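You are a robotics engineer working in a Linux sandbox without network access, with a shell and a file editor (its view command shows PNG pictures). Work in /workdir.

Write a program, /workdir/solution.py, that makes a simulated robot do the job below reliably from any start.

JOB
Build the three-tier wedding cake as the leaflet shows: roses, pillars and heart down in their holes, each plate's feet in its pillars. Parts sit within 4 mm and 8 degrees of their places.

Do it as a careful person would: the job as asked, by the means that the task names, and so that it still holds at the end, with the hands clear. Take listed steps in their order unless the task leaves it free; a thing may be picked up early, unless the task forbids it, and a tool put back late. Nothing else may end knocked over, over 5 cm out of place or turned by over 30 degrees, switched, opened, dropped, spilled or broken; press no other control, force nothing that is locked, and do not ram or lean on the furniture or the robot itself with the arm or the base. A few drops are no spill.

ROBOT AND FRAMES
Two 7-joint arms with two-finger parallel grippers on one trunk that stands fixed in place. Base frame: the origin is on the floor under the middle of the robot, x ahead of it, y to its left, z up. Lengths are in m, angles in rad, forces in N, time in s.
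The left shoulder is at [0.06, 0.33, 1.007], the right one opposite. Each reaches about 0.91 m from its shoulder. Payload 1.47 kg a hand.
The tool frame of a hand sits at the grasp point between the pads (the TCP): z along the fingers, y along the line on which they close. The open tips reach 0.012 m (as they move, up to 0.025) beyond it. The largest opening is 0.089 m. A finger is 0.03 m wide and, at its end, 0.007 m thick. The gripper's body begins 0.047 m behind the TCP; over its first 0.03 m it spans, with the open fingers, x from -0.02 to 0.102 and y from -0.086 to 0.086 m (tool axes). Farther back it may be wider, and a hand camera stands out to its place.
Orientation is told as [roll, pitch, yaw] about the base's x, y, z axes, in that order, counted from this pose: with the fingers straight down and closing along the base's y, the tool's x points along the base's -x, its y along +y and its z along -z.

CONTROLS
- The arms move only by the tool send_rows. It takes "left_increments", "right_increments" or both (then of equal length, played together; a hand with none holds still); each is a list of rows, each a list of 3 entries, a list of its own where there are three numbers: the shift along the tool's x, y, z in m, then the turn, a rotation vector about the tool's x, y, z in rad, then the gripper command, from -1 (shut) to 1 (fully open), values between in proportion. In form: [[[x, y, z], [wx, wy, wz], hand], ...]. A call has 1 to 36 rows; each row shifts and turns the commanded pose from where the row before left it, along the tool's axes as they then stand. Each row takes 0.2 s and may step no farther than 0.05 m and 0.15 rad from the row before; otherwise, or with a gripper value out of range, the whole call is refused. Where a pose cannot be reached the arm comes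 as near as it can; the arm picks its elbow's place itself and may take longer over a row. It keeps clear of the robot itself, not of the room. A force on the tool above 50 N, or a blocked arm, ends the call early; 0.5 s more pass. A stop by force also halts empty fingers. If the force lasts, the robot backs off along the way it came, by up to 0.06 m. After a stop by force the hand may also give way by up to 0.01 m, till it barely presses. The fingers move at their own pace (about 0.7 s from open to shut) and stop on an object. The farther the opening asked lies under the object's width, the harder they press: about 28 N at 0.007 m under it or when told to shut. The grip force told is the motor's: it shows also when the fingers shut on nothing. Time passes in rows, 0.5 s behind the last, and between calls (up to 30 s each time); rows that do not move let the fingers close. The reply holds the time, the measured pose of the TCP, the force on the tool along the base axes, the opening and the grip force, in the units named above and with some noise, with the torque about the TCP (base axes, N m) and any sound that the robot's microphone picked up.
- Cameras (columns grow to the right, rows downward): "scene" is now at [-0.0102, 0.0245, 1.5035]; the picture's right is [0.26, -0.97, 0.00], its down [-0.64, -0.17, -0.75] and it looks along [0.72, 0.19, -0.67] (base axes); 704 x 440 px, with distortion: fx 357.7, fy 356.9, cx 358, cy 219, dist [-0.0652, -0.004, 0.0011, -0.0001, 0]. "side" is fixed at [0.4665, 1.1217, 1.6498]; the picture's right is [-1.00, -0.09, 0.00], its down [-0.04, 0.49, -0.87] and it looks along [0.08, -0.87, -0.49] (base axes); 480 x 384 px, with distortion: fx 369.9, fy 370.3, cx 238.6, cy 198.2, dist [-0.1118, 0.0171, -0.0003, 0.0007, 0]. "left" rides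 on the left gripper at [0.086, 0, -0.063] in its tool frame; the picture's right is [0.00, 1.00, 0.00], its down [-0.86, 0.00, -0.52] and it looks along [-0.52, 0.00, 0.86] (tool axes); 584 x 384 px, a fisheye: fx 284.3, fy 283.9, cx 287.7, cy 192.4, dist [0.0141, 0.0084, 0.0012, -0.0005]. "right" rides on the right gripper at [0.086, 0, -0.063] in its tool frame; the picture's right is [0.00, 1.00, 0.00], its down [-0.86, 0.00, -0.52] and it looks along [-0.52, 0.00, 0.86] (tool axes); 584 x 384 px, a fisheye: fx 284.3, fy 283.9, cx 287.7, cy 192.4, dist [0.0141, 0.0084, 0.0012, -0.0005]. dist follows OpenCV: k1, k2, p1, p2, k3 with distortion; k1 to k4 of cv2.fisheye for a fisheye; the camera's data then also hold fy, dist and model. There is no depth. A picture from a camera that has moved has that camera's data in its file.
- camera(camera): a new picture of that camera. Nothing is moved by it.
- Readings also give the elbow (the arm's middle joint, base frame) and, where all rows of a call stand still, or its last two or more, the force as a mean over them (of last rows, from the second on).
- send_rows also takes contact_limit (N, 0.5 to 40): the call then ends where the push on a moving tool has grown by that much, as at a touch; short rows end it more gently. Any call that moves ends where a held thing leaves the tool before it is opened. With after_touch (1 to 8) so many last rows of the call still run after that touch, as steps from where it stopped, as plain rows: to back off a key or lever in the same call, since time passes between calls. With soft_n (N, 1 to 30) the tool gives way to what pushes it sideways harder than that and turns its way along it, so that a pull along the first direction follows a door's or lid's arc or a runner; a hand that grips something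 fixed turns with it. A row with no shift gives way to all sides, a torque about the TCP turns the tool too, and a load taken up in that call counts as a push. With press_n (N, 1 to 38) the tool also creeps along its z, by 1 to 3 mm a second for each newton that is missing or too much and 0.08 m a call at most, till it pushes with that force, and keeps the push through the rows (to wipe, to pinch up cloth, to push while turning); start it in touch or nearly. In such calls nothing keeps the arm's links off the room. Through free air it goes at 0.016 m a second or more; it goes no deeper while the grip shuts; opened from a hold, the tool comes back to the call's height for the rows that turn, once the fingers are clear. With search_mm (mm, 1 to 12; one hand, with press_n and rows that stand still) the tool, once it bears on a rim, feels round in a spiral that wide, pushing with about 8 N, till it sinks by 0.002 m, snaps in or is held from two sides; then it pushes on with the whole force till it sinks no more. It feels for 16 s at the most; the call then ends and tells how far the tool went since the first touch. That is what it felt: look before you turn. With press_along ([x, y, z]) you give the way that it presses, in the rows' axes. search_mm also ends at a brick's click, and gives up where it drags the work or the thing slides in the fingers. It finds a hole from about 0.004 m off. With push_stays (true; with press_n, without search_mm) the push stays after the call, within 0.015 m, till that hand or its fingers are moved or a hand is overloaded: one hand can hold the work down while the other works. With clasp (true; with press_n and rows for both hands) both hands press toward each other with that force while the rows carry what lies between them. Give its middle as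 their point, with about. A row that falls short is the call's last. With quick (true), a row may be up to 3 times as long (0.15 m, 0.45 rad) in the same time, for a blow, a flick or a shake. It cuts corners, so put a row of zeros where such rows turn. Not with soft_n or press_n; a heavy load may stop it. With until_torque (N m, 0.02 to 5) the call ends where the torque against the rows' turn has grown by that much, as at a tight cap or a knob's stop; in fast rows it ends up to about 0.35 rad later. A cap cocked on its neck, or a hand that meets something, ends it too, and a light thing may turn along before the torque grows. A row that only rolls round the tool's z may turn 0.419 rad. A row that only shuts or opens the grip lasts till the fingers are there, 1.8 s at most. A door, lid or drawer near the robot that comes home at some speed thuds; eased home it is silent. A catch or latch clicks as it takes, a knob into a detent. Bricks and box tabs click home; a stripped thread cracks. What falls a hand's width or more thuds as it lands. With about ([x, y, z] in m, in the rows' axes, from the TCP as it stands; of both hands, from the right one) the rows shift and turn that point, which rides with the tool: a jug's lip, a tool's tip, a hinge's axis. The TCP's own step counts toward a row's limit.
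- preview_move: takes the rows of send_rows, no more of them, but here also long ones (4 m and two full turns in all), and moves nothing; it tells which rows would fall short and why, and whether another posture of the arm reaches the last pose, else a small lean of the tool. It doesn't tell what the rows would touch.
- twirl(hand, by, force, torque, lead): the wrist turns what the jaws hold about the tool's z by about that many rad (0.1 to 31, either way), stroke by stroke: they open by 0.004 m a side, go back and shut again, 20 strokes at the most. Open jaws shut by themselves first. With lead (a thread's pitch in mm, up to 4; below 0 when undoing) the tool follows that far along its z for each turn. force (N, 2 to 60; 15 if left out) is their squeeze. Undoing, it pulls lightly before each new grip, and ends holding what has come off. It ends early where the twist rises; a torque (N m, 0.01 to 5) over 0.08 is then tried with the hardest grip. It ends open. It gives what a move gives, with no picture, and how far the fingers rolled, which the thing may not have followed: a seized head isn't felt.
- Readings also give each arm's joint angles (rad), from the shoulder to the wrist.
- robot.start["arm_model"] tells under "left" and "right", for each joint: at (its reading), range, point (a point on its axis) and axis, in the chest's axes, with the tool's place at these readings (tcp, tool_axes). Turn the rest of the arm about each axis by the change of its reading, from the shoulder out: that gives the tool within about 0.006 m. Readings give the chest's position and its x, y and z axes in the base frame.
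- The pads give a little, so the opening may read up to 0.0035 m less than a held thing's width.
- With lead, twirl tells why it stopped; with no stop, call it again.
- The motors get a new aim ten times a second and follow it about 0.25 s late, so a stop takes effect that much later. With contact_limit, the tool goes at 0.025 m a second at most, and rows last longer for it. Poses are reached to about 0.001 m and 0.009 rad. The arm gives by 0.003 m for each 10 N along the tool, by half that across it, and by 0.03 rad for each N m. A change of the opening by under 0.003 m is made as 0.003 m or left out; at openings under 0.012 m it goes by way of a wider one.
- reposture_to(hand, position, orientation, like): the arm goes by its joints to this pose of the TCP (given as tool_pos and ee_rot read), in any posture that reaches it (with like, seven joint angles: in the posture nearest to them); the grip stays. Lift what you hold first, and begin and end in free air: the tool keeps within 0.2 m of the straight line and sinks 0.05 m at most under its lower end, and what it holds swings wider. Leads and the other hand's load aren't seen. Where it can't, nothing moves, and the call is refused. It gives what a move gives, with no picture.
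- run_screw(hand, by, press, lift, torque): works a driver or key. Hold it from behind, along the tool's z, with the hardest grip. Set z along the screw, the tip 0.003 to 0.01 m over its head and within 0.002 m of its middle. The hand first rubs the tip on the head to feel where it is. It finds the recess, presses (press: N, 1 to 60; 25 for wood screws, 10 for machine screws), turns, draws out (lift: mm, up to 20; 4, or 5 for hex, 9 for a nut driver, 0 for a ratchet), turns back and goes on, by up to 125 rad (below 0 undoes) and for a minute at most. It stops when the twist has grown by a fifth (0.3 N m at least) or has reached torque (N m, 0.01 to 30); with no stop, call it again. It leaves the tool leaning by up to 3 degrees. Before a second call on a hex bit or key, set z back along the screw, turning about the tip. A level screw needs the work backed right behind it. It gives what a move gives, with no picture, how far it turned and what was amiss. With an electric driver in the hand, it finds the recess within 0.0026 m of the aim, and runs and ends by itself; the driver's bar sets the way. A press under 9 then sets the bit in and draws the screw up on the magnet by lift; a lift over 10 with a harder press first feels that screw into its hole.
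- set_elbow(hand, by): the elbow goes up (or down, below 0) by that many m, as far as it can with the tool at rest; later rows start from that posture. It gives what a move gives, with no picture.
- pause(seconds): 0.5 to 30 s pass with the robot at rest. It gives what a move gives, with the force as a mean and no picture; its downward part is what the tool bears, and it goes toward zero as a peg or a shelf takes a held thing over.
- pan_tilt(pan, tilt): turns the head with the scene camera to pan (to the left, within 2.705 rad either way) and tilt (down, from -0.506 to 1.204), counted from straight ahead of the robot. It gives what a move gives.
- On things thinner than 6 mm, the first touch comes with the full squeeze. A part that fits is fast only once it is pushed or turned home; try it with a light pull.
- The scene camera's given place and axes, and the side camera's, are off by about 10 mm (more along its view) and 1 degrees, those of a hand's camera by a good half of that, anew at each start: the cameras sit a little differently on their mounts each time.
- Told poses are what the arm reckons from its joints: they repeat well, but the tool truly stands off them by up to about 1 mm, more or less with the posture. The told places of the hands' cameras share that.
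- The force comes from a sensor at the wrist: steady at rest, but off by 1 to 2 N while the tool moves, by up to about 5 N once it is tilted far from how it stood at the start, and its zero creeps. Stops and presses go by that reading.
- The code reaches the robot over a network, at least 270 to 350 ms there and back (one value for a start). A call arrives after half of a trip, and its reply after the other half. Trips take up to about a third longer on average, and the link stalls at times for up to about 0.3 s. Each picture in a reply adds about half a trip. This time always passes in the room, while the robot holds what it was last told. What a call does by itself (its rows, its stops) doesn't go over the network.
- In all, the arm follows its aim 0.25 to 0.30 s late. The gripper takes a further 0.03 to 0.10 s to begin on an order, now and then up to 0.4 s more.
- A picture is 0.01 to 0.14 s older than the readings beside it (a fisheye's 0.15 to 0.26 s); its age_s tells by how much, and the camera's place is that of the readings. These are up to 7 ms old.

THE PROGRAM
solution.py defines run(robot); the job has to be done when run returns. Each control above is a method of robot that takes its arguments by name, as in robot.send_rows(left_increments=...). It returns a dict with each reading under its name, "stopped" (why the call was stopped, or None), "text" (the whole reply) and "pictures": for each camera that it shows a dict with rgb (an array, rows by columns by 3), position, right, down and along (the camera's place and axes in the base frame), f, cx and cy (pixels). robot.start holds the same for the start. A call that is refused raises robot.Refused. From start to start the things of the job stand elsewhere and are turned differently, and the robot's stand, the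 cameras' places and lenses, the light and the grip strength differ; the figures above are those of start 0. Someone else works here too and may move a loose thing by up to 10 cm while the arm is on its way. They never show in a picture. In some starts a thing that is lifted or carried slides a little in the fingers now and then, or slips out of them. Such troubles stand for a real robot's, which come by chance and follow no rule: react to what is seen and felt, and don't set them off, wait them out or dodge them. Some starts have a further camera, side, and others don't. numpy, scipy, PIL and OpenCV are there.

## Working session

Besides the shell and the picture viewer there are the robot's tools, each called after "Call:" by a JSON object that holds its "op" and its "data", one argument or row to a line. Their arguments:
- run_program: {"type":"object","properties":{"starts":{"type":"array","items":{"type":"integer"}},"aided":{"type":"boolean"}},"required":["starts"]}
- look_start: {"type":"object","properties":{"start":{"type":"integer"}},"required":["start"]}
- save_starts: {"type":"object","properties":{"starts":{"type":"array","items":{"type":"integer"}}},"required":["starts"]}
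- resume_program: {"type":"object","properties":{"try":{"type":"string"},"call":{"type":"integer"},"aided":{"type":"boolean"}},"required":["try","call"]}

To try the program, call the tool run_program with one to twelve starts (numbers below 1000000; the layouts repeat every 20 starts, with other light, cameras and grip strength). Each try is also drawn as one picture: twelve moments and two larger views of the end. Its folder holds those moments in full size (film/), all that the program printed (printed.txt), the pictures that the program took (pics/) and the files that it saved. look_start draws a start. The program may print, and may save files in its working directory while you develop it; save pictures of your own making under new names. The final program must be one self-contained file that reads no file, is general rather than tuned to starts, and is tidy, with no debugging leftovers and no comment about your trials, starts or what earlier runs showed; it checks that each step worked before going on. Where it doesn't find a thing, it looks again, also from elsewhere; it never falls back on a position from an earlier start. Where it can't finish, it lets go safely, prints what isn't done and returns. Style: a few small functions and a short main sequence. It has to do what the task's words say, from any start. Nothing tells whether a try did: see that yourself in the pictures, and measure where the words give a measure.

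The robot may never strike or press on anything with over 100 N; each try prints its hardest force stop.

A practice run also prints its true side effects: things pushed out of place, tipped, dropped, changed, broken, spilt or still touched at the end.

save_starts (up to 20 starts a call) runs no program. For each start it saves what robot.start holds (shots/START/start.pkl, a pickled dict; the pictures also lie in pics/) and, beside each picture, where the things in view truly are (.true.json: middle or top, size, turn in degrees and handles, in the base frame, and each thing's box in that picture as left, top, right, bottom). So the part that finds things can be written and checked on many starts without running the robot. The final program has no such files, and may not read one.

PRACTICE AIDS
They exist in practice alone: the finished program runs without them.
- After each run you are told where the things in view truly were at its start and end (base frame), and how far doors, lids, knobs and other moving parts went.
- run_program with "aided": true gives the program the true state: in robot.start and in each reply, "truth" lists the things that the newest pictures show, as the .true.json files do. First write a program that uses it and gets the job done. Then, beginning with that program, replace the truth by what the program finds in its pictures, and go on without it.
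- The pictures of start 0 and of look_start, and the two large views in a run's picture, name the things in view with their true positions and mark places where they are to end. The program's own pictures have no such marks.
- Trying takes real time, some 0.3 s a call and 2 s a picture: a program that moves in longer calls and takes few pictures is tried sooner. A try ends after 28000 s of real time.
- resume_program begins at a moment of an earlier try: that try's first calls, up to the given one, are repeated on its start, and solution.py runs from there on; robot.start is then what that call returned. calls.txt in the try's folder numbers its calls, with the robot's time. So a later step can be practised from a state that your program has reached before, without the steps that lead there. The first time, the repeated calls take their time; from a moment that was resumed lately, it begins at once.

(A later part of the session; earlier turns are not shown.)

Call:
{"op": "run_program", "data": {
  "starts": [0,2,3,6,7,9,11,13],
  "aided": true
}}

```text
start 0: the program ran to its end; ended at 93 s after 64 calls; force stops 0; side effects: none; picture: runs/010_start0/film.png
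truly, at the start (base frame, m): bottom cake tier middle [0.777, 0.056, 0.779], turned -90.0 degrees; pink sugar rose middle [0.626, -0.348, 0.762], turned -90.0 degrees; pink sugar rose middle [0.626, -0.288, 0.762], turned -90.0 degrees; pink sugar rose middle [0.626, -0.228, 0.762], turned -90.0 degrees; pink sugar rose middle [0.627, -0.168, 0.762], turned -90.0 degrees; large red sugar rose middle [0.627, -0.108, 0.765], turned -90.0 degrees; long pillar middle [0.683, 0.232, 0.783], turned -90.0 degrees; long pillar middle [0.683, 0.294, 0.783], turned -90.0 degrees; long pillar middle [0.683, 0.356, 0.783], turned -90.0 degrees; long pillar middle [0.683, 0.418, 0.783], turned -90.0 degrees; middle cake tier middle [0.823, 0.321, 0.79], turned -90.0 degrees; small yellow sugar rose middle [0.696, -0.348, 0.76], turned -90.0 degrees; small yellow sugar rose middle [0.696, -0.288, 0.76], turned -90.0 degrees; small yellow sugar rose middle [0.696, -0.228, 0.76], turned -90.0 degrees; small yellow sugar rose middle [0.697, -0.168, 0.76], turned -90.0 degrees; short pillar middle [0.618, 0.232, 0.773], turned -90.0 degrees
truly, at the end (base frame, m): bottom cake tier middle [0.789, 0.047, 0.779], turned -91.0 degrees; pink sugar rose middle [0.626, -0.348, 0.762], turned -90.0 degrees; pink sugar rose middle [0.626, -0.288, 0.762], turned -90.0 degrees; pink sugar rose middle [0.626, -0.228, 0.762], turned -90.0 degrees; pink sugar rose middle [0.627, -0.168, 0.762], turned -90.0 degrees; large red sugar rose middle [0.627, -0.108, 0.765], turned -90.0 degrees; long pillar middle [0.683, 0.232, 0.783], turned -90.0 degrees; long pillar middle [0.683, 0.294, 0.783], turned -90.0 degrees; long pillar middle [0.683, 0.356, 0.783], turned -90.0 degrees; long pillar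 middle [0.683, 0.418, 0.783], turned -90.0 degrees; middle cake tier middle [0.823, 0.321, 0.79], turned -90.0 degrees; small yellow sugar rose middle [0.696, -0.348, 0.76], turned -90.0 degrees; small yellow sugar rose middle [0.696, -0.288, 0.76], turned -90.0 degrees; small yellow sugar rose middle [0.696, -0.228, 0.76], turned -90.0 degrees; small yellow sugar rose middle [0.697, -0.168, 0.76], turned -90.0 degrees; short pillar middle [0.618, 0.232, 0.773], turned -90.0 degrees
 [ 0.782  0.641 -0.312  2.033 -0.026 -0.545 -0.473] [-0.3 -0.5  0.2] None 50.6
right hop [0.678 0.01  0.881] ik [ 0.63  0.64 -0.11  1.96  0.13 -0.41 -0.01] 0.0 got [ 0.606  0.635 -0.068  1.958  0.168 -0.414 -0.051] [-0.   0.2  0.7] None 52.7
right hop [0.668 0.005 0.891] ik [ 0.45  0.63  0.16  2.01  0.31 -0.57  0.42] 0.0 got [ 0.424  0.637  0.194  2.011  0.34  -0.581  0.386] [-0.4 -0.3 -0.6] None 54.8
right hop [ 0.651 -0.003  0.895] ik [ 0.57  0.79 -0.02  2.05  0.13 -1.06 -0.02] 0.0 got [ 0.571  0.787 -0.019  2.054  0.136 -1.061 -0.03 ] [-0.4 -0.4 -0.3] None 56.9
right hop [ 0.701 -0.052  0.875] ik [-0.63  1.19  1.06  1.88 -0.66 -0.17 -0.59] 0.0 got [-0.627  1.189  1.054  1.873 -0.705 -0.169 -0.548] [-0.2 -0.1  0.7] None 60.0
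right hop [ 0.726 -0.11   0.906] ik [ 0.06  0.58  0.23  1.98 -0.23 -0.35  0.01] 0.0 got [ 0.047  0.583  0.244  1.981 -0.209 -0.354 -0.021] [-0.2  0.5 -0.7] None 63.4
right gap 0.0448 0.1
right hop [ 0.616 -0.109  0.84 ] ik [ 0.8   0.6  -0.16  2.22  0.84 -0.66 -0.22] 0.0 got [ 0.78   0.6   -0.136  2.218  0.834 -0.667 -0.227] [ 0.2 -0.1  0.1] None 68.5
right hop [ 0.616 -0.229  0.83 ] ik [ 0.37  0.53 -0.05  2.44  0.37 -0.79 -0.05] 0.0 got [ 0.382  0.529 -0.056  2.443  0.363 -0.791 -0.04 ] [-0.1 -0.1 -0.3] None 70.7
right hop [ 0.686 -0.289  0.83 ] ik [ 0.15  0.62 -0.04  2.24  0.13 -0.67 -0.02] 0.0 got [ 0.175  0.613 -0.07   2.243  0.115 -0.67   0.012] [0.1 0.6 0.6] None 72.6
right hop [ 0.686 -0.109  0.87 ] ik [ 1.    0.7  -0.54  2.04  0.67 -0.38 -0.02] 0.0 got [ 0.986  0.693 -0.517  2.037  0.686 -0.393 -0.04 ] [ 0.4 -0.5 -0.1] None 75.3
right hop [ 0.66 -0.1   0.95] ik [ 0.42  0.32 -0.04  2.23  0.05 -0.36 -0.02] 0.0 got [ 0.421  0.314 -0.044  2.231  0.044 -0.361 -0.017] [-0.3  0.3 -0.3] None 77.6
dict_keys([])
track [0.7  0.   0.92] [-0.2  0.7 -0.5] [-0.0019  0.0013 -0.0014] dict_keys([])
track [0.7  0.   0.89] [-0.2 -0.2 -0.1] [-0.001  -0.0005 -0.0014] dict_keys([])
track [0.7  0.   0.87] [-0.1  0.1  0.5] [-0.001  -0.0005 -0.0014] dict_keys([])
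track [0.7005 0.     0.87  ] [-0.6  0.1  0.6] [-0.001  -0.0005 -0.0014] dict_keys([])
track [0.701 0.    0.87 ] [-0.2  0.3  0.5] [-0.001  -0.0005 -0.0014] dict_keys([])
track [0.701 0.001 0.89 ] [-0.3  0.   0.3] [-0.001  -0.0005 -0.0014] dict_keys([])
track [0.701 0.001 0.87 ] [-0.4 -0.2  0.5] [-0.001  -0.0005 -0.0014] dict_keys([])
right hop [ 0.6  -0.4   0.96] ik [-0.29  0.06 -0.03  2.54 -0.61 -0.47  0.37] 0.0 got [-0.237  0.058 -0.082  2.539 -0.613 -0.466  0.375] [-0.1 -0.3  0.1] None 92.9

start 2: the program ran to its end; ended at 94 s after 64 calls; force stops 0; side effects: none; picture: runs/010_start2/film.png
truly, at the start (base frame, m): bottom cake tier middle [0.784, 0.051, 0.779], turned -88.0 degrees; pink sugar rose middle [0.645, -0.358, 0.762], turned -88.0 degrees; pink sugar rose middle [0.644, -0.298, 0.762], turned -88.0 degrees; pink sugar rose middle [0.642, -0.238, 0.762], turned -88.0 degrees; pink sugar rose middle [0.64, -0.178, 0.762], turned -88.0 degrees; large red sugar rose middle [0.639, -0.118, 0.765], turned -88.0 degrees; long pillar middle [0.684, 0.223, 0.783], turned -88.0 degrees; long pillar middle [0.682, 0.285, 0.783], turned -88.0 degrees; long pillar middle [0.68, 0.347, 0.783], turned -88.0 degrees; long pillar middle [0.679, 0.409, 0.783], turned -88.0 degrees; middle cake tier middle [0.821, 0.317, 0.79], turned -88.0 degrees; small yellow sugar rose middle [0.715, -0.356, 0.76], turned -88.0 degrees; small yellow sugar rose middle [0.714, -0.296, 0.76], turned -88.0 degrees; small yellow sugar rose middle [0.712, -0.236, 0.76], turned -88.0 degrees; small yellow sugar rose middle [0.71, -0.176, 0.76], turned -88.0 degrees; short pillar middle [0.619, 0.221, 0.773], turned -88.0 degrees
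truly, at the end (base frame, m): bottom cake tier middle [0.799, 0.04, 0.779], turned -89.0 degrees; pink sugar rose middle [0.645, -0.358, 0.762], turned -88.0 degrees; pink sugar rose middle [0.644, -0.298, 0.762], turned -88.0 degrees; pink sugar rose middle [0.642, -0.238, 0.762], turned -88.0 degrees; pink sugar rose middle [0.64, -0.178, 0.762], turned -88.0 degrees; large red sugar rose middle [0.639, -0.118, 0.765], turned -88.0 degrees; long pillar middle [0.684, 0.223, 0.783], turned -88.0 degrees; long pillar middle [0.682, 0.285, 0.783], turned -88.0 degrees; long pillar middle [0.68, 0.347, 0.783], turned -88.0 degrees; long pillar middle [0.679, 0.409, 0.783], turned -88.0 degrees; middle cake tier middle [0.821, 0.317, 0.79], turned -88.0 degrees; small yellow sugar rose middle [0.715, -0.356, 0.76], turned -88.0 degrees; small yellow sugar rose middle [0.714, -0.296, 0.76], turned -88.0 degrees; small yellow sugar rose middle [0.712, -0.236, 0.76], turned -88.0 degrees; small yellow sugar rose middle [0.71, -0.176, 0.76], turned -88.0 degrees; short pillar middle [0.619, 0.221, 0.773], turned -88.0 degrees
] 0.0 got [ 0.744  0.651 -0.297  2.014 -0.061 -0.548 -0.457] [ 0.2 -0.6 -0.5] None 49.6
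right hop [0.685 0.005 0.881] ik [ 0.6   0.64 -0.09  1.94  0.11 -0.4  -0.01] 0.0 got [ 0.579  0.644 -0.059  1.943  0.143 -0.408 -0.044] [ 0.3 -0.5  0.5] None 51.7
right hop [ 0.675 -0.     0.891] ik [ 0.42  0.64  0.17  2.    0.29 -0.57  0.42] 0.0 got [ 0.393  0.642  0.206  1.998  0.312 -0.569  0.389] [-0.1 -0.7  0.4] None 53.9
right hop [ 0.658 -0.008  0.895] ik [ 0.55  0.79 -0.02  2.04  0.11 -1.05 -0.02] 0.0 got [ 0.545  0.792 -0.012  2.04   0.108 -1.051 -0.028] [ 0.  -0.5 -0.2] None 56.2
right hop [ 0.708 -0.057  0.875] ik [-0.64  1.21  1.08  1.86 -0.63 -0.14 -0.64] 0.0 got [-0.642  1.22   1.079  1.848 -0.7   -0.136 -0.578] [ 0.2 -0.5  0.2] None 59.1
right hop [ 0.733 -0.115  0.906] ik [ 0.02  0.6   0.25  1.96 -0.25 -0.34  0.  ] 0.0 got [-0.005  0.604  0.293  1.957 -0.215 -0.339 -0.047] [ 0.  -0.1 -0.8] None 62.4
right gap 0.0452 0.1
right hop [ 0.623 -0.114  0.84 ] ik [ 0.79  0.61 -0.17  2.21  0.81 -0.65 -0.21] 0.0 got [ 0.771  0.604 -0.152  2.211  0.81  -0.651 -0.213] [ 0.  -0.6 -0.3] None 67.4
right hop [ 0.623 -0.234  0.83 ] ik [ 0.35  0.54 -0.05  2.43  0.34 -0.78 -0.05] 0.0 got [ 0.358  0.532 -0.056  2.426  0.339 -0.771 -0.042] [0.1 0.  0.1] None 69.7
right hop [ 0.693 -0.294  0.83 ] ik [ 0.13  0.63 -0.04  2.22  0.12 -0.66 -0.02] 0.0 got [ 0.148  0.627 -0.063  2.218  0.093 -0.661  0.016] [ 0.  -0.2  0.2] None 71.5
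right hop [ 0.693 -0.114  0.87 ] ik [ 0.97  0.7  -0.52  2.03  0.64 -0.38 -0.01] 0.0 got [ 0.963  0.695 -0.515  2.028  0.649 -0.384 -0.016] [-0.3 -0.6  0.3] None 74.0
right hop [ 0.66 -0.1   0.95] ik [ 0.42  0.31 -0.04  2.23  0.05 -0.36 -0.02] 0.0 got [ 0.44   0.314 -0.063  2.229  0.051 -0.36  -0.012] [ 0.3 -0.2  0.1] None 76.2
dict_keys([])
track [0.7  0.   0.92] [-0.2 -0.8 -0.1] [ 0.0013  0.0027 -0.0015] dict_keys([])
track [0.7  0.   0.89] [0.1 0.3 0.2] [ 0.0013  0.0027 -0.0015] dict_keys([])
track [0.7  0.   0.87] [0.  0.4 0.3] [ 0.0013  0.0027 -0.0015] dict_keys([])
track [0.7005 0.     0.87  ] [-0.5  0.3  0.6] [ 0.0013  0.0027 -0.0015] dict_keys([])
track [0.701 0.    0.87 ] [0.2 0.2 0.2] [ 0.0013  0.0027 -0.0015] dict_keys([])
track [0.701 0.001 0.89 ] [ 0.2 -0.1  0.5] [ 0.0013  0.0027 -0.0015] dict_keys([])
track [0.701 0.001 0.87 ] [-0.5 -0.1  0.2] [ 0.0017  0.0018 -0.0005] dict_keys([])
right hop [ 0.6  -0.4   0.96] ik [-0.29  0.06 -0.03  2.54 -0.61 -0.47  0.37] 0.0 got [-0.234  0.058 -0.079  2.543 -0.595 -0.469  0.367] [0.3 0.9 0.3] None 93.7

start 3: the program ran to its end; ended at 90 s after 64 calls; force stops 0; side effects: none; picture: runs/010_start3/film.png
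truly, at the start (base frame, m): bottom cake tier middle [0.776, 0.03, 0.779], turned -92.0 degrees; pink sugar rose middle [0.614, -0.37, 0.762], turned -92.0 degrees; pink sugar rose middle [0.615, -0.31, 0.762], turned -92.0 degrees; pink sugar rose middle [0.617, -0.25, 0.762], turned -92.0 degrees; pink sugar rose middle [0.619, -0.19, 0.762], turned -92.0 degrees; large red sugar rose middle [0.621, -0.13, 0.765], turned -92.0 degrees; long pillar middle [0.686, 0.208, 0.783], turned -92.0 degrees; long pillar middle [0.688, 0.27, 0.783], turned -92.0 degrees; long pillar middle [0.69, 0.332, 0.783], turned -92.0 degrees; long pillar middle [0.692, 0.394, 0.783], turned -92.0 degrees; middle cake tier middle [0.829, 0.294, 0.79], turned -92.0 degrees; small yellow sugar rose middle [0.684, -0.372, 0.76], turned -92.0 degrees; small yellow sugar rose middle [0.685, -0.312, 0.76], turned -92.0 degrees; small yellow sugar rose middle [0.687, -0.252, 0.76], turned -92.0 degrees; small yellow sugar rose middle [0.689, -0.192, 0.76], turned -92.0 degrees; short pillar middle [0.621, 0.21, 0.773], turned -92.0 degrees
truly, at the end (base frame, m): bottom cake tier middle [0.787, 0.022, 0.779], turned -92.0 degrees; pink sugar rose middle [0.614, -0.37, 0.762], turned -92.0 degrees; pink sugar rose middle [0.615, -0.31, 0.762], turned -92.0 degrees; pink sugar rose middle [0.617, -0.25, 0.762], turned -92.0 degrees; pink sugar rose middle [0.619, -0.19, 0.762], turned -92.0 degrees; large red sugar rose middle [0.621, -0.13, 0.765], turned -92.0 degrees; long pillar middle [0.686, 0.208, 0.783], turned -92.0 degrees; long pillar middle [0.688, 0.27, 0.783], turned -92.0 degrees; long pillar middle [0.69, 0.332, 0.783], turned -92.0 degrees; long pillar middle [0.692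, 0.394, 0.783], turned -92.0 degrees; middle cake tier middle [0.829, 0.294, 0.79], turned -92.0 degrees; small yellow sugar rose middle [0.684, -0.372, 0.76], turned -92.0 degrees; small yellow sugar rose middle [0.685, -0.312, 0.76], turned -92.0 degrees; small yellow sugar rose middle [0.687, -0.252, 0.76], turned -92.0 degrees; small yellow sugar rose middle [0.689, -0.192, 0.76], turned -92.0 degrees; short pillar middle [0.621, 0.21, 0.773], turned -92.0 degrees
0.7    0.609 -0.274  2.087 -0.086 -0.585 -0.475] [-0.4 -0.4 -0.3] None 50.5
right hop [ 0.677 -0.016  0.881] ik [ 0.54  0.6  -0.05  2.02  0.07 -0.44 -0.01] 0.0 got [ 0.536  0.602 -0.042  2.018  0.105 -0.436 -0.035] [-0.5  1.   0.4] None 52.5
right hop [ 0.667 -0.021  0.891] ik [ 0.36  0.6   0.2   2.08  0.23 -0.6   0.45] 0.0 got [ 0.33   0.607  0.232  2.073  0.244 -0.599  0.424] [0.3 0.4 0.4] None 54.5
right hop [ 0.65  -0.029  0.895] ik [ 0.51  0.77 -0.01  2.11  0.07 -1.09 -0.01] 0.0 got [ 0.494  0.766  0.007  2.11   0.073 -1.096 -0.026] [-0.1 -0.3 -0.1] None 56.6
right hop [ 0.7   -0.078  0.875] ik [-0.72  1.22  1.11  1.92 -0.64 -0.13 -0.67] 0.0 got [-0.716  1.215  1.093  1.906 -0.738 -0.133 -0.571] [-0.4 -0.9 -0.3] None 59.5
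right hop [ 0.725 -0.136  0.906] ik [-0.06  0.57  0.29  2.01 -0.31 -0.36  0.02] 0.0 got [-0.065  0.572  0.297  2.007 -0.328 -0.356  0.035] [-0.5  0.9  0.2] None 61.9
right gap 0.0451 0.1
right hop [ 0.615 -0.135  0.84 ] ik [ 0.72  0.57 -0.13  2.29  0.73 -0.69 -0.17] 0.0 got [ 0.712  0.569 -0.126  2.29   0.73  -0.693 -0.168] [-0.3  0.   0. ] None 66.1
right hop [ 0.615 -0.255  0.83 ] ik [ 0.28  0.52 -0.03  2.47  0.27 -0.81 -0.03] 0.0 got [ 0.278  0.517 -0.031  2.477  0.269 -0.815 -0.028] [-0.6 -0.3  0.1] None 68.3
right hop [ 0.685 -0.315  0.83 ] ik [ 0.05  0.61 -0.01  2.25  0.05 -0.68 -0.01] 0.0 got [ 0.077  0.613 -0.045  2.255  0.024 -0.686  0.028] [-0.2  0.6 -0.5] None 70.0
right hop [ 0.685 -0.135  0.87 ] ik [ 0.85  0.63 -0.4   2.08  0.66 -0.45 -0.11] 0.0 got [ 0.862  0.639 -0.408  2.075  0.679 -0.442 -0.117] [0.3 0.7 0.1] None 72.4
right hop [ 0.66 -0.1   0.95] ik [ 0.42  0.31 -0.04  2.23  0.05 -0.36 -0.02] 0.0 got [ 0.401  0.316 -0.017  2.231  0.079 -0.367 -0.044] [ 0.1  0.1 -0.3] None 74.6
dict_keys([])
track [0.7  0.   0.92] [ 0.1 -0.2  0.2] [-0.0043  0.0024 -0.0058] dict_keys([])
track [0.7  0.   0.89] [ 0.3 -0.4  0.3] [-0.0038  0.0026  0.002 ] dict_keys([])
track [0.7  0.   0.87] [ 0.1 -0.4 -0.1] [-0.0038  0.0026  0.002 ] dict_keys([])
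track [0.7005 0.     0.87  ] [-0.4 -0.4  0.2] [-0.0038  0.0026  0.002 ] dict_keys([])
track [0.701 0.    0.87 ] [-1.  -0.4  0.1] [-0.0038  0.0026  0.002 ] dict_keys([])
track [0.701 0.001 0.89 ] [-0.4  0.   0.5] [-0.0038  0.0026  0.003 ] dict_keys([])
track [0.701 0.001 0.87 ] [-1.3 -0.7  0.3] [-0.0038  0.0026  0.002 ] dict_keys([])
right hop [ 0.6  -0.4   0.96] ik [-0.29  0.06 -0.03  2.54 -0.61 -0.47  0.37] 0.0 got [-0.246  0.056 -0.07   2.541 -0.602 -0.464  0.368] [-0.3  0.1 -0.3] None 89.4

start 6: the program ran to its end; ended at 90 s after 64 calls; force stops 0; side effects: none; picture: runs/010_start6/film.png
truly, at the start (base frame, m): bottom cake tier middle [0.777, 0.03, 0.779], turned -89.0 degrees; pink sugar rose middle [0.631, -0.376, 0.762], turned -89.0 degrees; pink sugar rose middle [0.631, -0.316, 0.762], turned -89.0 degrees; pink sugar rose middle [0.63, -0.256, 0.762], turned -89.0 degrees; pink sugar rose middle [0.63, -0.196, 0.762], turned -89.0 degrees; large red sugar rose middle [0.629, -0.136, 0.765], turned -89.0 degrees; long pillar middle [0.681, 0.205, 0.783], turned -89.0 degrees; long pillar middle [0.68, 0.267, 0.783], turned -89.0 degrees; long pillar middle [0.68, 0.329, 0.783], turned -89.0 degrees; long pillar middle [0.679, 0.391, 0.783], turned -89.0 degrees; middle cake tier middle [0.82, 0.296, 0.79], turned -89.0 degrees; small yellow sugar rose middle [0.701, -0.375, 0.76], turned -89.0 degrees; small yellow sugar rose middle [0.701, -0.315, 0.76], turned -89.0 degrees; small yellow sugar rose middle [0.7, -0.255, 0.76], turned -89.0 degrees; small yellow sugar rose middle [0.7, -0.195, 0.76], turned -89.0 degrees; short pillar middle [0.616, 0.204, 0.773], turned -89.0 degrees
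truly, at the end (base frame, m): bottom cake tier middle [0.787, 0.023, 0.779], turned -90.0 degrees; pink sugar rose middle [0.631, -0.376, 0.762], turned -89.0 degrees; pink sugar rose middle [0.631, -0.316, 0.762], turned -89.0 degrees; pink sugar rose middle [0.63, -0.256, 0.762], turned -89.0 degrees; pink sugar rose middle [0.63, -0.196, 0.762], turned -89.0 degrees; large red sugar rose middle [0.629, -0.136, 0.765], turned -89.0 degrees; long pillar middle [0.681, 0.205, 0.783], turned -89.0 degrees; long pillar middle [0.68, 0.267, 0.783], turned -89.0 degrees; long pillar middle [0.68, 0.329, 0.783], turned -89.0 degrees; long pillar middle [0.679, 0.391, 0.783], turned -89.0 degrees; middle cake tier middle [0.82, 0.296, 0.79], turned -89.0 degrees; small yellow sugar rose middle [0.701, -0.375, 0.76], turned -89.0 degrees; small yellow sugar rose middle [0.701, -0.315, 0.76], turned -89.0 degrees; small yellow sugar rose middle [0.7, -0.255, 0.76], turned -89.0 degrees; small yellow sugar rose middle [0.7, -0.195, 0.76], turned -89.0 degrees; short pillar middle [0.616, 0.204, 0.773], turned -89.0 degrees
082 -0.08  -0.578 -0.49 ] [ 0.4 -1.3  1. ] None 48.4
right hop [ 0.678 -0.016  0.881] ik [ 0.53  0.61 -0.05  2.01  0.07 -0.44 -0.01] 0.0 got [ 0.511  0.604 -0.017  2.012  0.096 -0.433 -0.045] [-0.2  0.3  0.1] None 51.3
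right hop [ 0.668 -0.021  0.891] ik [ 0.35  0.61  0.2   2.07  0.23 -0.59  0.45] 0.0 got [ 0.346  0.606  0.206  2.075  0.218 -0.597  0.454] [-0.1 -0.2  0.3] None 53.3
right hop [ 0.651 -0.029  0.895] ik [ 0.5   0.77 -0.01  2.1   0.07 -1.09 -0.01] 0.0 got [ 5.170e-01  7.680e-01 -2.300e-02  2.105e+00  7.000e-02 -1.091e+00
 -2.000e-03] [ 0.5 -0.3 -0.3] None 55.4
right hop [ 0.701 -0.078  0.875] ik [-0.71  1.22  1.11  1.91 -0.63 -0.13 -0.68] 0.0 got [-0.712  1.222  1.098  1.901 -0.723 -0.131 -0.592] [0.3 0.6 0.2] None 59.0
right hop [ 0.726 -0.136  0.906] ik [-0.06  0.58  0.3   2.   -0.31 -0.36  0.02] 0.0 got [-0.086  0.578  0.328  2.002 -0.291 -0.347 -0.01 ] [-0.1  1.3  0.7] None 61.6
right gap 0.0449 0.1
right hop [ 0.616 -0.135  0.84 ] ik [ 0.72  0.57 -0.13  2.28  0.73 -0.69 -0.17] 0.0 got [ 0.712  0.565 -0.129  2.286  0.73  -0.681 -0.173] [ 0.  -0.2  0.3] None 66.5
right hop [ 0.616 -0.255  0.83 ] ik [ 0.28  0.52 -0.03  2.47  0.27 -0.8  -0.03] 0.0 got [ 0.276  0.518 -0.03   2.47   0.272 -0.808 -0.035] [0.  0.1 0.1] None 68.7
right hop [ 0.686 -0.315  0.83 ] ik [ 0.05  0.61 -0.01  2.25  0.05 -0.68 -0.01] 0.0 got [ 0.072  0.611 -0.04   2.251  0.024 -0.679  0.026] [-0.2  0.1 -0.3] None 70.5
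right hop [ 0.686 -0.135  0.87 ] ik [ 0.85  0.64 -0.4   2.08  0.66 -0.45 -0.1 ] 0.0 got [ 0.843  0.637 -0.393  2.079  0.663 -0.452 -0.11 ] [ 0.2  0.4 -0.1] None 72.9
right hop [ 0.66 -0.1   0.95] ik [ 0.42  0.32 -0.04  2.23  0.05 -0.36 -0.02] 0.0 got [ 0.408  0.314 -0.023  2.229  0.086 -0.358 -0.052] [ 0.  -0.5  0.1] None 75.0
dict_keys([])
track [0.7  0.   0.92] [ 0.1 -0.   0.2] [-0.0012  0.0027  0.0003] dict_keys([])
track [0.7  0.   0.89] [0.7 0.8 0. ] [0.0002 0.0022 0.0019] dict_keys([])
track [0.7  0.   0.87] [-0.1 -0.2  0.5] [-0.0006  0.004   0.0019] dict_keys([])
track [0.7005 0.     0.87  ] [-0.7 -0.2  0.2] [-0.0006  0.004   0.0019] dict_keys([])
track [0.701 0.    0.87 ] [-0.1 -0.2  0.3] [-0.0006  0.004   0.0019] dict_keys([])
track [0.701 0.001 0.89 ] [-0.7  0.6  0.3] [-0.0006  0.004   0.0019] dict_keys([])
track [0.701 0.001 0.87 ] [-0.3 -0.3  0.2] [-0.0006  0.004   0.0019] dict_keys([])
right hop [ 0.6  -0.4   0.96] ik [-0.29  0.06 -0.03  2.54 -0.61 -0.47  0.37] 0.0 got [-0.236  0.061 -0.087  2.536 -0.625 -0.468  0.386] [ 0.2 -0.5 -0.3] None 89.9

start 7: the program ran to its end; ended at 95 s after 64 calls; force stops 0; side effects: none; picture: runs/010_start7/film.png
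truly, at the start (base frame, m): bottom cake tier middle [0.783, 0.051, 0.779], turned -89.0 degrees; pink sugar rose middle [0.641, -0.357, 0.762], turned -89.0 degrees; pink sugar rose middle [0.639, -0.297, 0.762], turned -89.0 degrees; pink sugar rose middle [0.638, -0.237, 0.762], turned -89.0 degrees; pink sugar rose middle [0.637, -0.177, 0.762], turned -89.0 degrees; large red sugar rose middle [0.636, -0.117, 0.765], turned -89.0 degrees; long pillar middle [0.684, 0.224, 0.783], turned -89.0 degrees; long pillar middle [0.683, 0.286, 0.783], turned -89.0 degrees; long pillar middle [0.682, 0.348, 0.783], turned -89.0 degrees; long pillar middle [0.68, 0.41, 0.783], turned -89.0 degrees; middle cake tier middle [0.822, 0.317, 0.79], turned -89.0 degrees; small yellow sugar rose middle [0.71, -0.356, 0.76], turned -89.0 degrees; small yellow sugar rose middle [0.709, -0.296, 0.76], turned -89.0 degrees; small yellow sugar rose middle [0.708, -0.236, 0.76], turned -89.0 degrees; small yellow sugar rose middle [0.707, -0.176, 0.76], turned -89.0 degrees; short pillar middle [0.619, 0.223, 0.773], turned -89.0 degrees
truly, at the end (base frame, m): bottom cake tier middle [0.796, 0.041, 0.779], turned -90.0 degrees; pink sugar rose middle [0.641, -0.357, 0.762], turned -89.0 degrees; pink sugar rose middle [0.639, -0.297, 0.762], turned -89.0 degrees; pink sugar rose middle [0.638, -0.237, 0.762], turned -89.0 degrees; pink sugar rose middle [0.637, -0.177, 0.762], turned -89.0 degrees; large red sugar rose middle [0.636, -0.117, 0.765], turned -89.0 degrees; long pillar middle [0.684, 0.224, 0.783], turned -89.0 degrees; long pillar middle [0.683, 0.286, 0.783], turned -89.0 degrees; long pillar middle [0.682, 0.348, 0.783], turned -89.0 degrees; long pillar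 middle [0.68, 0.41, 0.783], turned -89.0 degrees; middle cake tier middle [0.822, 0.317, 0.79], turned -89.0 degrees; small yellow sugar rose middle [0.71, -0.356, 0.76], turned -89.0 degrees; small yellow sugar rose middle [0.709, -0.296, 0.76], turned -89.0 degrees; small yellow sugar rose middle [0.708, -0.236, 0.76], turned -89.0 degrees; small yellow sugar rose middle [0.707, -0.176, 0.76], turned -89.0 degrees; short pillar middle [0.619, 0.223, 0.773], turned -89.0 degrees
got [ 0.754  0.648 -0.305  2.018 -0.061 -0.546 -0.452] [0.2 0.5 0.3] None 50.9
right hop [0.684 0.005 0.881] ik [ 0.6   0.64 -0.09  1.95  0.11 -0.4  -0.01] 0.0 got [ 0.599  0.642 -0.079  1.946  0.15  -0.403 -0.038] [0.1 0.4 0.5] None 53.0
right hop [ 0.674 -0.     0.891] ik [ 0.42  0.64  0.17  2.    0.29 -0.57  0.42] 0.0 got [ 0.4    0.641  0.197  2.     0.307 -0.571  0.394] [ 0.5 -0.3  0.1] None 55.3
right hop [ 0.657 -0.008  0.895] ik [ 0.55  0.79 -0.02  2.04  0.11 -1.06 -0.02] 0.0 got [ 0.55   0.796 -0.019  2.044  0.108 -1.059 -0.017] [-0.1 -0.3 -0.5] None 57.5
right hop [ 0.707 -0.057  0.875] ik [-0.64  1.21  1.08  1.86 -0.63 -0.14 -0.64] 0.0 got [-0.641  1.21   1.079  1.862 -0.644 -0.143 -0.63 ] [-0.3 -0.3 -0. ] None 60.5
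right hop [ 0.732 -0.115  0.906] ik [ 0.02  0.6   0.25  1.96 -0.25 -0.34  0.  ] 0.0 got [ 0.021  0.595  0.267  1.962 -0.201 -0.344 -0.044] [ 0.   0.4 -0.7] None 63.8
right gap 0.0452 0.1
right hop [ 0.622 -0.114  0.84 ] ik [ 0.79  0.61 -0.17  2.21  0.81 -0.65 -0.21] 0.0 got [ 0.782  0.606 -0.161  2.217  0.803 -0.656 -0.199] [-0.2 -0.2 -0.7] None 68.9
right hop [ 0.622 -0.234  0.83 ] ik [ 0.35  0.53 -0.05  2.43  0.34 -0.78 -0.05] 0.0 got [ 0.36   0.536 -0.052  2.429  0.344 -0.787 -0.044] [-0.2  0.5 -0.2] None 71.1
right hop [ 0.692 -0.294  0.83 ] ik [ 0.13  0.62 -0.04  2.22  0.12 -0.66 -0.02] 0.0 got [ 0.154  0.625 -0.066  2.224  0.101 -0.663  0.01 ] [ 0.1 -0.7  0.1] None 72.9
right hop [ 0.692 -0.114  0.87 ] ik [ 0.97  0.7  -0.52  2.03  0.65 -0.38 -0.01] 0.0 got [ 0.977  0.698 -0.527  2.025  0.661 -0.375 -0.019] [0.1 0.5 0.3] None 75.5
right hop [ 0.66 -0.1   0.95] ik [ 0.42  0.32 -0.04  2.23  0.05 -0.36 -0.02] 0.0 got [ 0.445  0.314 -0.068  2.231  0.052 -0.363 -0.014] [ 0.  -0.7  0.1] None 77.7
dict_keys([])
track [0.7  0.   0.92] [ 0.7 -0.9 -0.1] [-0.0023  0.0022 -0.0004] dict_keys([])
track [0.7  0.   0.89] [ 0.3 -0.8  0.4] [-0.0023  0.0022 -0.0014] dict_keys([])
track [0.7  0.   0.87] [-0.5 -0.2  0.3] [-0.0023  0.0022 -0.0004] dict_keys([])
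track [0.7005 0.     0.87  ] [-0.1 -0.1  0.3] [-0.0023  0.0022 -0.0004] dict_keys([])
track [0.701 0.    0.87 ] [-0.6 -0.2  0.2] [-0.0023  0.0022 -0.0004] dict_keys([])
track [0.701 0.001 0.89 ] [-0.2 -0.3  0.3] [-0.0023  0.0022 -0.0004] dict_keys([])
track [0.701 0.001 0.87 ] [-0.9 -0.2  0.3] [-0.0023  0.0022 -0.0004] dict_keys([])
right hop [ 0.6  -0.4   0.96] ik [-0.29  0.06 -0.03  2.54 -0.61 -0.47  0.37] 0.0 got [-0.236  0.061 -0.084  2.536 -0.618 -0.469  0.375] [ 0.8  0.5 -0.3] None 94.9

start 9: the program ran to its end; ended at 94 s after 64 calls; force stops 0; side effects: none; picture: runs/010_start9/film.png
truly, at the start (base frame, m): bottom cake tier middle [0.782, 0.03, 0.779], turned -91.0 degrees; pink sugar rose middle [0.624, -0.372, 0.762], turned -91.0 degrees; pink sugar rose middle [0.625, -0.312, 0.762], turned -91.0 degrees; pink sugar rose middle [0.626, -0.252, 0.762], turned -91.0 degrees; pink sugar rose middle [0.628, -0.192, 0.762], turned -91.0 degrees; large red sugar rose middle [0.629, -0.132, 0.765], turned -91.0 degrees; long pillar middle [0.691, 0.207, 0.783], turned -91.0 degrees; long pillar middle [0.692, 0.269, 0.783], turned -91.0 degrees; long pillar middle [0.693, 0.331, 0.783], turned -91.0 degrees; long pillar middle [0.695, 0.393, 0.783], turned -91.0 degrees; middle cake tier middle [0.833, 0.294, 0.79], turned -91.0 degrees; small yellow sugar rose middle [0.694, -0.373, 0.76], turned -91.0 degrees; small yellow sugar rose middle [0.695, -0.313, 0.76], turned -91.0 degrees; small yellow sugar rose middle [0.696, -0.253, 0.76], turned -91.0 degrees; small yellow sugar rose middle [0.698, -0.193, 0.76], turned -91.0 degrees; short pillar middle [0.626, 0.208, 0.773], turned -91.0 degrees
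truly, at the end (base frame, m): bottom cake tier middle [0.794, 0.021, 0.779], turned -91.0 degrees; pink sugar rose middle [0.624, -0.372, 0.762], turned -91.0 degrees; pink sugar rose middle [0.625, -0.312, 0.762], turned -91.0 degrees; pink sugar rose middle [0.626, -0.252, 0.762], turned -91.0 degrees; pink sugar rose middle [0.628, -0.192, 0.762], turned -91.0 degrees; large red sugar rose middle [0.629, -0.132, 0.765], turned -91.0 degrees; long pillar middle [0.691, 0.207, 0.783], turned -91.0 degrees; long pillar middle [0.692, 0.269, 0.783], turned -91.0 degrees; long pillar middle [0.693, 0.331, 0.783], turned -91.0 degrees; long pillar middle [0.695, 0.393, 0.783], turned -91.0 degrees; middle cake tier middle [0.833, 0.294, 0.79], turned -91.0 degrees; small yellow sugar rose middle [0.694, -0.373, 0.76], turned -91.0 degrees; small yellow sugar rose middle [0.695, -0.313, 0.76], turned -91.0 degrees; small yellow sugar rose middle [0.696, -0.253, 0.76], turned -91.0 degrees; small yellow sugar rose middle [0.698, -0.193, 0.76], turned -91.0 degrees; short pillar middle [0.626, 0.208, 0.773], turned -91.0 degrees
0.688  0.618 -0.272  2.063 -0.106 -0.569 -0.459] [-0.  -0.8  0. ] None 50.1
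right hop [ 0.683 -0.016  0.881] ik [ 0.52  0.62 -0.05  2.    0.06 -0.43 -0.01] 0.0 got [ 0.511  0.616 -0.028  1.997  0.073 -0.435 -0.021] [0.2 0.4 0.2] None 52.3
right hop [ 0.673 -0.021  0.891] ik [ 0.35  0.62  0.2   2.05  0.22 -0.59  0.45] 0.0 got [ 0.323  0.62   0.23   2.054  0.237 -0.588  0.424] [-0.3 -0.5 -0.7] None 54.4
right hop [ 0.656 -0.029  0.895] ik [ 0.5   0.77 -0.01  2.09  0.06 -1.08 -0.01] 0.0 got [ 0.485  0.771  0.005  2.089  0.059 -1.08  -0.021] [ 0.  -0.   0.6] None 56.6
right hop [ 0.706 -0.078  0.875] ik [-0.71  1.23  1.11  1.89 -0.62 -0.12 -0.7 ] 0.0 got [-0.71   1.232  1.119  1.894 -0.6   -0.108 -0.716] [ 0.1  0.4 -0.8] None 60.4
right hop [ 0.731 -0.136  0.906] ik [-0.07  0.59  0.31  1.98 -0.31 -0.35  0.01] 0.0 got [-0.073  0.588  0.318  1.984 -0.281 -0.344 -0.019] [-0.2  0.3 -0.3] None 63.0
right gap 0.0448 0.1
right hop [ 0.621 -0.135  0.84 ] ik [ 0.72  0.58 -0.14  2.27  0.73 -0.68 -0.17] 0.0 got [ 0.717  0.579 -0.141  2.269  0.728 -0.677 -0.168] [ 0.  -0.4 -0.6] None 68.0
right hop [ 0.621 -0.255  0.83 ] ik [ 0.28  0.52 -0.03  2.45  0.27 -0.8  -0.03] 0.0 got [ 0.283  0.529 -0.04   2.454  0.271 -0.805 -0.026] [-0.5  0.2 -0.4] None 70.2
right hop [ 0.691 -0.315  0.83 ] ik [ 0.05  0.62 -0.01  2.23  0.05 -0.67 -0.01] 0.0 got [ 0.056  0.62  -0.012  2.232  0.056 -0.674 -0.01 ] [-0.2  1.1  0.3] None 72.0
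right hop [ 0.691 -0.135  0.87 ] ik [ 0.85  0.65 -0.41  2.06  0.64 -0.44 -0.08] 0.0 got [ 0.829  0.646 -0.382  2.056  0.675 -0.442 -0.124] [ 0.2  0.3 -0.2] None 74.4
right hop [ 0.66 -0.1   0.95] ik [ 0.42  0.31 -0.04  2.23  0.05 -0.36 -0.02] 0.0 got [ 0.407  0.318 -0.012  2.229  0.112 -0.367 -0.079] [-0.2  0.7 -0.6] None 76.8
dict_keys([])
track [0.7  0.   0.92] [-0.3 -0.8  0.9] [-0.0034  0.0005 -0.0028] dict_keys([])
track [0.7  0.   0.89] [ 0.4  0.2 -0.4] [-0.0034  0.0005 -0.0028] dict_keys([])
track [0.7  0.   0.87] [-0.6 -0.2  0. ] [-0.0034  0.0005 -0.0028] dict_keys([])
track [0.7005 0.     0.87  ] [ 0.1 -0.3  0.2] [-0.0034  0.0005 -0.0028] dict_keys([])
track [0.701 0.    0.87 ] [-0.5 -0.3  0.1] [-0.0034  0.0005 -0.0028] dict_keys([])
track [0.701 0.001 0.89 ] [-0.4  0.2  0.5] [-0.0034  0.0005 -0.0028] dict_keys([])
track [0.701 0.001 0.87 ] [-0.1 -0.3  0.4] [-0.0034  0.0005 -0.0028] dict_keys([])
right hop [ 0.6  -0.4   0.96] ik [-0.29  0.06 -0.03  2.54 -0.61 -0.47  0.37] 0.0 got [-0.284  0.059 -0.03   2.541 -0.602 -0.471  0.368] [0.3 1.  0. ] None 94.2

start 11: the program ran to its end; ended at 95 s after 64 calls; force stops 0; side effects: none; picture: runs/010_start11/film.png
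truly, at the start (base frame, m): bottom cake tier middle [0.778, 0.051, 0.779], turned -91.0 degrees; pink sugar rose middle [0.625, -0.353, 0.762], turned -91.0 degrees; pink sugar rose middle [0.625, -0.293, 0.762], turned -91.0 degrees; pink sugar rose middle [0.626, -0.233, 0.762], turned -91.0 degrees; pink sugar rose middle [0.626, -0.173, 0.762], turned -91.0 degrees; large red sugar rose middle [0.627, -0.113, 0.765], turned -91.0 degrees; long pillar middle [0.685, 0.227, 0.783], turned -91.0 degrees; long pillar middle [0.686, 0.289, 0.783], turned -91.0 degrees; long pillar middle [0.686, 0.351, 0.783], turned -91.0 degrees; long pillar middle [0.687, 0.413, 0.783], turned -91.0 degrees; middle cake tier middle [0.826, 0.315, 0.79], turned -91.0 degrees; small yellow sugar rose middle [0.695, -0.354, 0.76], turned -91.0 degrees; small yellow sugar rose middle [0.695, -0.294, 0.76], turned -91.0 degrees; small yellow sugar rose middle [0.696, -0.234, 0.76], turned -91.0 degrees; small yellow sugar rose middle [0.696, -0.174, 0.76], turned -91.0 degrees; short pillar middle [0.62, 0.227, 0.773], turned -91.0 degrees
truly, at the end (base frame, m): bottom cake tier middle [0.792, 0.041, 0.779], turned -91.0 degrees; pink sugar rose middle [0.625, -0.353, 0.762], turned -91.0 degrees; pink sugar rose middle [0.625, -0.293, 0.762], turned -91.0 degrees; pink sugar rose middle [0.626, -0.233, 0.762], turned -91.0 degrees; pink sugar rose middle [0.626, -0.173, 0.762], turned -91.0 degrees; large red sugar rose middle [0.627, -0.113, 0.765], turned -91.0 degrees; long pillar middle [0.685, 0.227, 0.783], turned -91.0 degrees; long pillar middle [0.686, 0.289, 0.783], turned -91.0 degrees; long pillar middle [0.686, 0.351, 0.783], turned -91.0 degrees; long pillar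 middle [0.687, 0.413, 0.783], turned -91.0 degrees; middle cake tier middle [0.826, 0.315, 0.79], turned -91.0 degrees; small yellow sugar rose middle [0.695, -0.354, 0.76], turned -91.0 degrees; small yellow sugar rose middle [0.695, -0.294, 0.76], turned -91.0 degrees; small yellow sugar rose middle [0.696, -0.234, 0.76], turned -91.0 degrees; small yellow sugar rose middle [0.696, -0.174, 0.76], turned -91.0 degrees; short pillar middle [0.62, 0.227, 0.773], turned -91.0 degrees
got [ 0.766  0.637 -0.305  2.039 -0.03  -0.55  -0.476] [-0.   0.3  0.8] None 52.2
right hop [0.679 0.005 0.881] ik [ 0.61  0.63 -0.09  1.97  0.12 -0.41 -0.01] 0.0 got [ 0.6    0.632 -0.07   1.963  0.166 -0.414 -0.054] [-0.4  1.3  0.4] None 54.5
right hop [ 0.669 -0.     0.891] ik [ 0.43  0.63  0.17  2.02  0.29 -0.58  0.43] 0.0 got [ 0.408  0.634  0.201  2.018  0.328 -0.586  0.386] [-0.8  0.6 -0.2] None 56.6
right hop [ 0.652 -0.008  0.895] ik [ 0.56  0.79 -0.02  2.06  0.12 -1.07 -0.02] 0.0 got [ 0.555  0.785 -0.012  2.061  0.12  -1.07  -0.033] [-0.5  0.3  0.1] None 58.8
right hop [ 0.702 -0.057  0.875] ik [-0.64  1.2   1.07  1.88 -0.66 -0.16 -0.61] 0.0 got [-0.648  1.201  1.07   1.873 -0.714 -0.148 -0.555] [-0.8 -0.3  0.2] None 61.9
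right hop [ 0.727 -0.115  0.906] ik [ 0.03  0.58  0.24  1.98 -0.25 -0.35  0.01] 0.0 got [ 0.026  0.581  0.262  1.986 -0.199 -0.356 -0.04 ] [-0.7  0.1 -0.5] None 65.2
right gap 0.0448 0.0
right hop [ 0.617 -0.114  0.84 ] ik [ 0.79  0.6  -0.16  2.23  0.82 -0.66 -0.21] 0.0 got [ 0.77   0.595 -0.14   2.229  0.817 -0.667 -0.216] [-0.2 -0.5  0.2] None 70.3
right hop [ 0.617 -0.234  0.83 ] ik [ 0.35  0.53 -0.04  2.45  0.35 -0.79 -0.05] 0.0 got [ 0.358  0.527 -0.049  2.443  0.346 -0.787 -0.042] [ 0.4  0.  -0.5] None 72.5
right hop [ 0.687 -0.294  0.83 ] ik [ 0.13  0.62 -0.03  2.24  0.12 -0.67 -0.02] 0.0 got [ 0.15   0.614 -0.061  2.241  0.098 -0.67   0.014] [0.  0.6 0.4] None 74.4
right hop [ 0.687 -0.114  0.87 ] ik [ 0.97  0.69 -0.51  2.04  0.67 -0.4  -0.04] 0.0 got [ 0.97   0.682 -0.508  2.042  0.677 -0.389 -0.049] [-0.1 -0.4  0. ] None 77.0
right hop [ 0.66 -0.1   0.95] ik [ 0.42  0.32 -0.04  2.23  0.05 -0.36 -0.02] 0.0 got [ 0.415  0.316 -0.042  2.232  0.042 -0.365 -0.012] [-0.3 -0.4 -0.3] None 79.3
dict_keys([])
track [0.7  0.   0.92] [ 0.5 -0.7  0.6] [ 0.0006  0.0013 -0.0021] dict_keys([])
track [0.7  0.   0.89] [-0.1  0.2 -0.7] [0.0011 0.0004 0.0019] dict_keys([])
track [0.7  0.   0.87] [-0.2 -0.3 -0.2] [ 0.0019 -0.0014  0.0019] dict_keys([])
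track [0.7005 0.     0.87  ] [-0.8 -0.3  0. ] [ 0.0019 -0.0014  0.0019] dict_keys([])
track [0.701 0.    0.87 ] [-0.1 -0.2  0.1] [ 0.0019 -0.0014  0.0019] dict_keys([])
track [0.701 0.001 0.89 ] [ 0.  -0.5  0.1] [0.0011 0.0004 0.0019] dict_keys([])
track [0.701 0.001 0.87 ] [-0.3  0.1  0.2] [ 0.0019 -0.0014  0.0019] dict_keys([])
right hop [ 0.6  -0.4   0.96] ik [-0.29  0.06 -0.03  2.54 -0.61 -0.47  0.37] 0.0 got [-0.237  0.059 -0.086  2.538 -0.627 -0.469  0.382] [-0.2 -0.3 -0.1] None 94.6

start 13: the program ran to its end; ended at 94 s after 64 calls; force stops 0; side effects: none; picture: runs/010_start13/film.png
truly, at the start (base frame, m): bottom cake tier middle [0.78, 0.03, 0.779], turned -89.0 degrees; pink sugar rose middle [0.638, -0.378, 0.762], turned -89.0 degrees; pink sugar rose middle [0.637, -0.318, 0.762], turned -89.0 degrees; pink sugar rose middle [0.636, -0.258, 0.762], turned -89.0 degrees; pink sugar rose middle [0.634, -0.198, 0.762], turned -89.0 degrees; large red sugar rose middle [0.633, -0.138, 0.765], turned -89.0 degrees; long pillar middle [0.681, 0.203, 0.783], turned -89.0 degrees; long pillar middle [0.68, 0.265, 0.783], turned -89.0 degrees; long pillar middle [0.679, 0.327, 0.783], turned -89.0 degrees; long pillar middle [0.678, 0.389, 0.783], turned -89.0 degrees; middle cake tier middle [0.82, 0.296, 0.79], turned -89.0 degrees; small yellow sugar rose middle [0.708, -0.377, 0.76], turned -89.0 degrees; small yellow sugar rose middle [0.707, -0.317, 0.76], turned -89.0 degrees; small yellow sugar rose middle [0.706, -0.257, 0.76], turned -89.0 degrees; small yellow sugar rose middle [0.704, -0.197, 0.76], turned -89.0 degrees; short pillar middle [0.616, 0.202, 0.773], turned -89.0 degrees
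truly, at the end (base frame, m): bottom cake tier middle [0.792, 0.021, 0.779], turned -90.0 degrees; pink sugar rose middle [0.638, -0.378, 0.762], turned -89.0 degrees; pink sugar rose middle [0.637, -0.318, 0.762], turned -89.0 degrees; pink sugar rose middle [0.636, -0.258, 0.762], turned -89.0 degrees; pink sugar rose middle [0.634, -0.198, 0.762], turned -89.0 degrees; large red sugar rose middle [0.633, -0.138, 0.765], turned -89.0 degrees; long pillar middle [0.681, 0.203, 0.783], turned -89.0 degrees; long pillar middle [0.68, 0.265, 0.783], turned -89.0 degrees; long pillar middle [0.679, 0.327, 0.783], turned -89.0 degrees; long pillar middle [0.678, 0.389, 0.783], turned -89.0 degrees; middle cake tier middle [0.82, 0.296, 0.79], turned -89.0 degrees; small yellow sugar rose middle [0.708, -0.377, 0.76], turned -89.0 degrees; small yellow sugar rose middle [0.707, -0.317, 0.76], turned -89.0 degrees; small yellow sugar rose middle [0.706, -0.257, 0.76], turned -89.0 degrees; small yellow sugar rose middle [0.704, -0.197, 0.76], turned -89.0 degrees; short pillar middle [0.616, 0.202, 0.773], turned -89.0 degrees
0.691  0.616 -0.267  2.07  -0.082 -0.574 -0.48 ] [-0.1  0.1 -0.1] None 50.0
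right hop [ 0.681 -0.016  0.881] ik [ 0.53  0.61 -0.05  2.    0.07 -0.43 -0.01] 0.0 got [ 0.515  0.614 -0.026  2.002  0.096 -0.44  -0.04 ] [0.1 0.  0.4] None 52.2
right hop [ 0.671 -0.021  0.891] ik [ 0.35  0.61  0.2   2.06  0.22 -0.59  0.45] 0.0 got [ 0.319  0.616  0.243  2.059  0.248 -0.593  0.412] [-0.   0.5  0.2] None 54.4
right hop [ 0.654 -0.029  0.895] ik [ 0.5   0.77 -0.01  2.09  0.06 -1.09 -0.01] 0.0 got [ 0.48   0.768  0.017  2.098  0.066 -1.084 -0.031] [-0.4 -0.2  0.4] None 56.6
right hop [ 0.704 -0.078  0.875] ik [-0.71  1.23  1.11  1.9  -0.62 -0.12 -0.69] 0.0 got [-0.714  1.23   1.112  1.897 -0.653 -0.117 -0.665] [ 0.1 -0.1  0.4] None 59.5
right hop [ 0.729 -0.136  0.906] ik [-0.06  0.58  0.3   1.99 -0.31 -0.35  0.01] 0.0 got [-0.084  0.588  0.323  1.99  -0.305 -0.346  0.   ] [ 0.1 -0.1 -0.5] None 62.9
right gap 0.0448 0.0
right hop [ 0.619 -0.135  0.84 ] ik [ 0.72  0.58 -0.14  2.27  0.73 -0.68 -0.17] 0.0 got [ 0.717  0.572 -0.138  2.276  0.731 -0.675 -0.173] [ 0.  -0.2  0.1] None 67.9
right hop [ 0.619 -0.255  0.83 ] ik [ 0.28  0.52 -0.03  2.46  0.27 -0.8  -0.03] 0.0 got [ 0.281  0.52  -0.037  2.461  0.269 -0.798 -0.03 ] [-0.4  0.   0.1] None 70.1
right hop [ 0.689 -0.315  0.83 ] ik [ 0.05  0.62 -0.01  2.24  0.05 -0.67 -0.01] 0.0 got [ 0.079  0.616 -0.045  2.236  0.026 -0.668  0.026] [0.6 0.3 0.1] None 72.0
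right hop [ 0.689 -0.135  0.87 ] ik [ 0.85  0.64 -0.41  2.07  0.65 -0.44 -0.09] 0.0 got [ 0.853  0.646 -0.415  2.07   0.641 -0.44  -0.084] [ 0.5 -0.3  0.1] None 74.5
right hop [ 0.66 -0.1   0.95] ik [ 0.42  0.32 -0.04  2.23  0.05 -0.36 -0.02] 0.0 got [ 0.419  0.314 -0.037  2.231  0.073 -0.365 -0.037] [ 0.  -0.3  0.2] None 76.8
dict_keys([])
track [0.7  0.   0.92] [ 0.5 -0.9  0.3] [ 0.0015 -0.0005 -0.0021] dict_keys([])
track [0.7  0.   0.89] [-0.1  0.1  0.5] [ 0.0015 -0.0005 -0.0021] dict_keys([])
track [0.7  0.   0.87] [-0.2 -0.2  0.4] [ 0.0015 -0.0005 -0.0021] dict_keys([])
track [0.7005 0.     0.87  ] [-0.8 -0.2  0.5] [ 0.0015 -0.0005 -0.0021] dict_keys([])
track [0.701 0.    0.87 ] [-0.2 -0.   0.6] [ 0.0015 -0.0005 -0.0021] dict_keys([])
track [0.701 0.001 0.89 ] [-0.2  0.1 -0.4] [ 0.0011  0.0004 -0.0021] dict_keys([])
track [0.701 0.001 0.87 ] [-0.5 -0.4 -0.1] [ 0.0019 -0.0014 -0.0021] dict_keys([])
right hop [ 0.6  -0.4   0.96] ik [-0.29  0.06 -0.03  2.54 -0.61 -0.47  0.37] 0.0 got [-0.243  0.058 -0.079  2.536 -0.621 -0.464  0.38 ] [ 0.  -0.4  0.2] None 93.4
```

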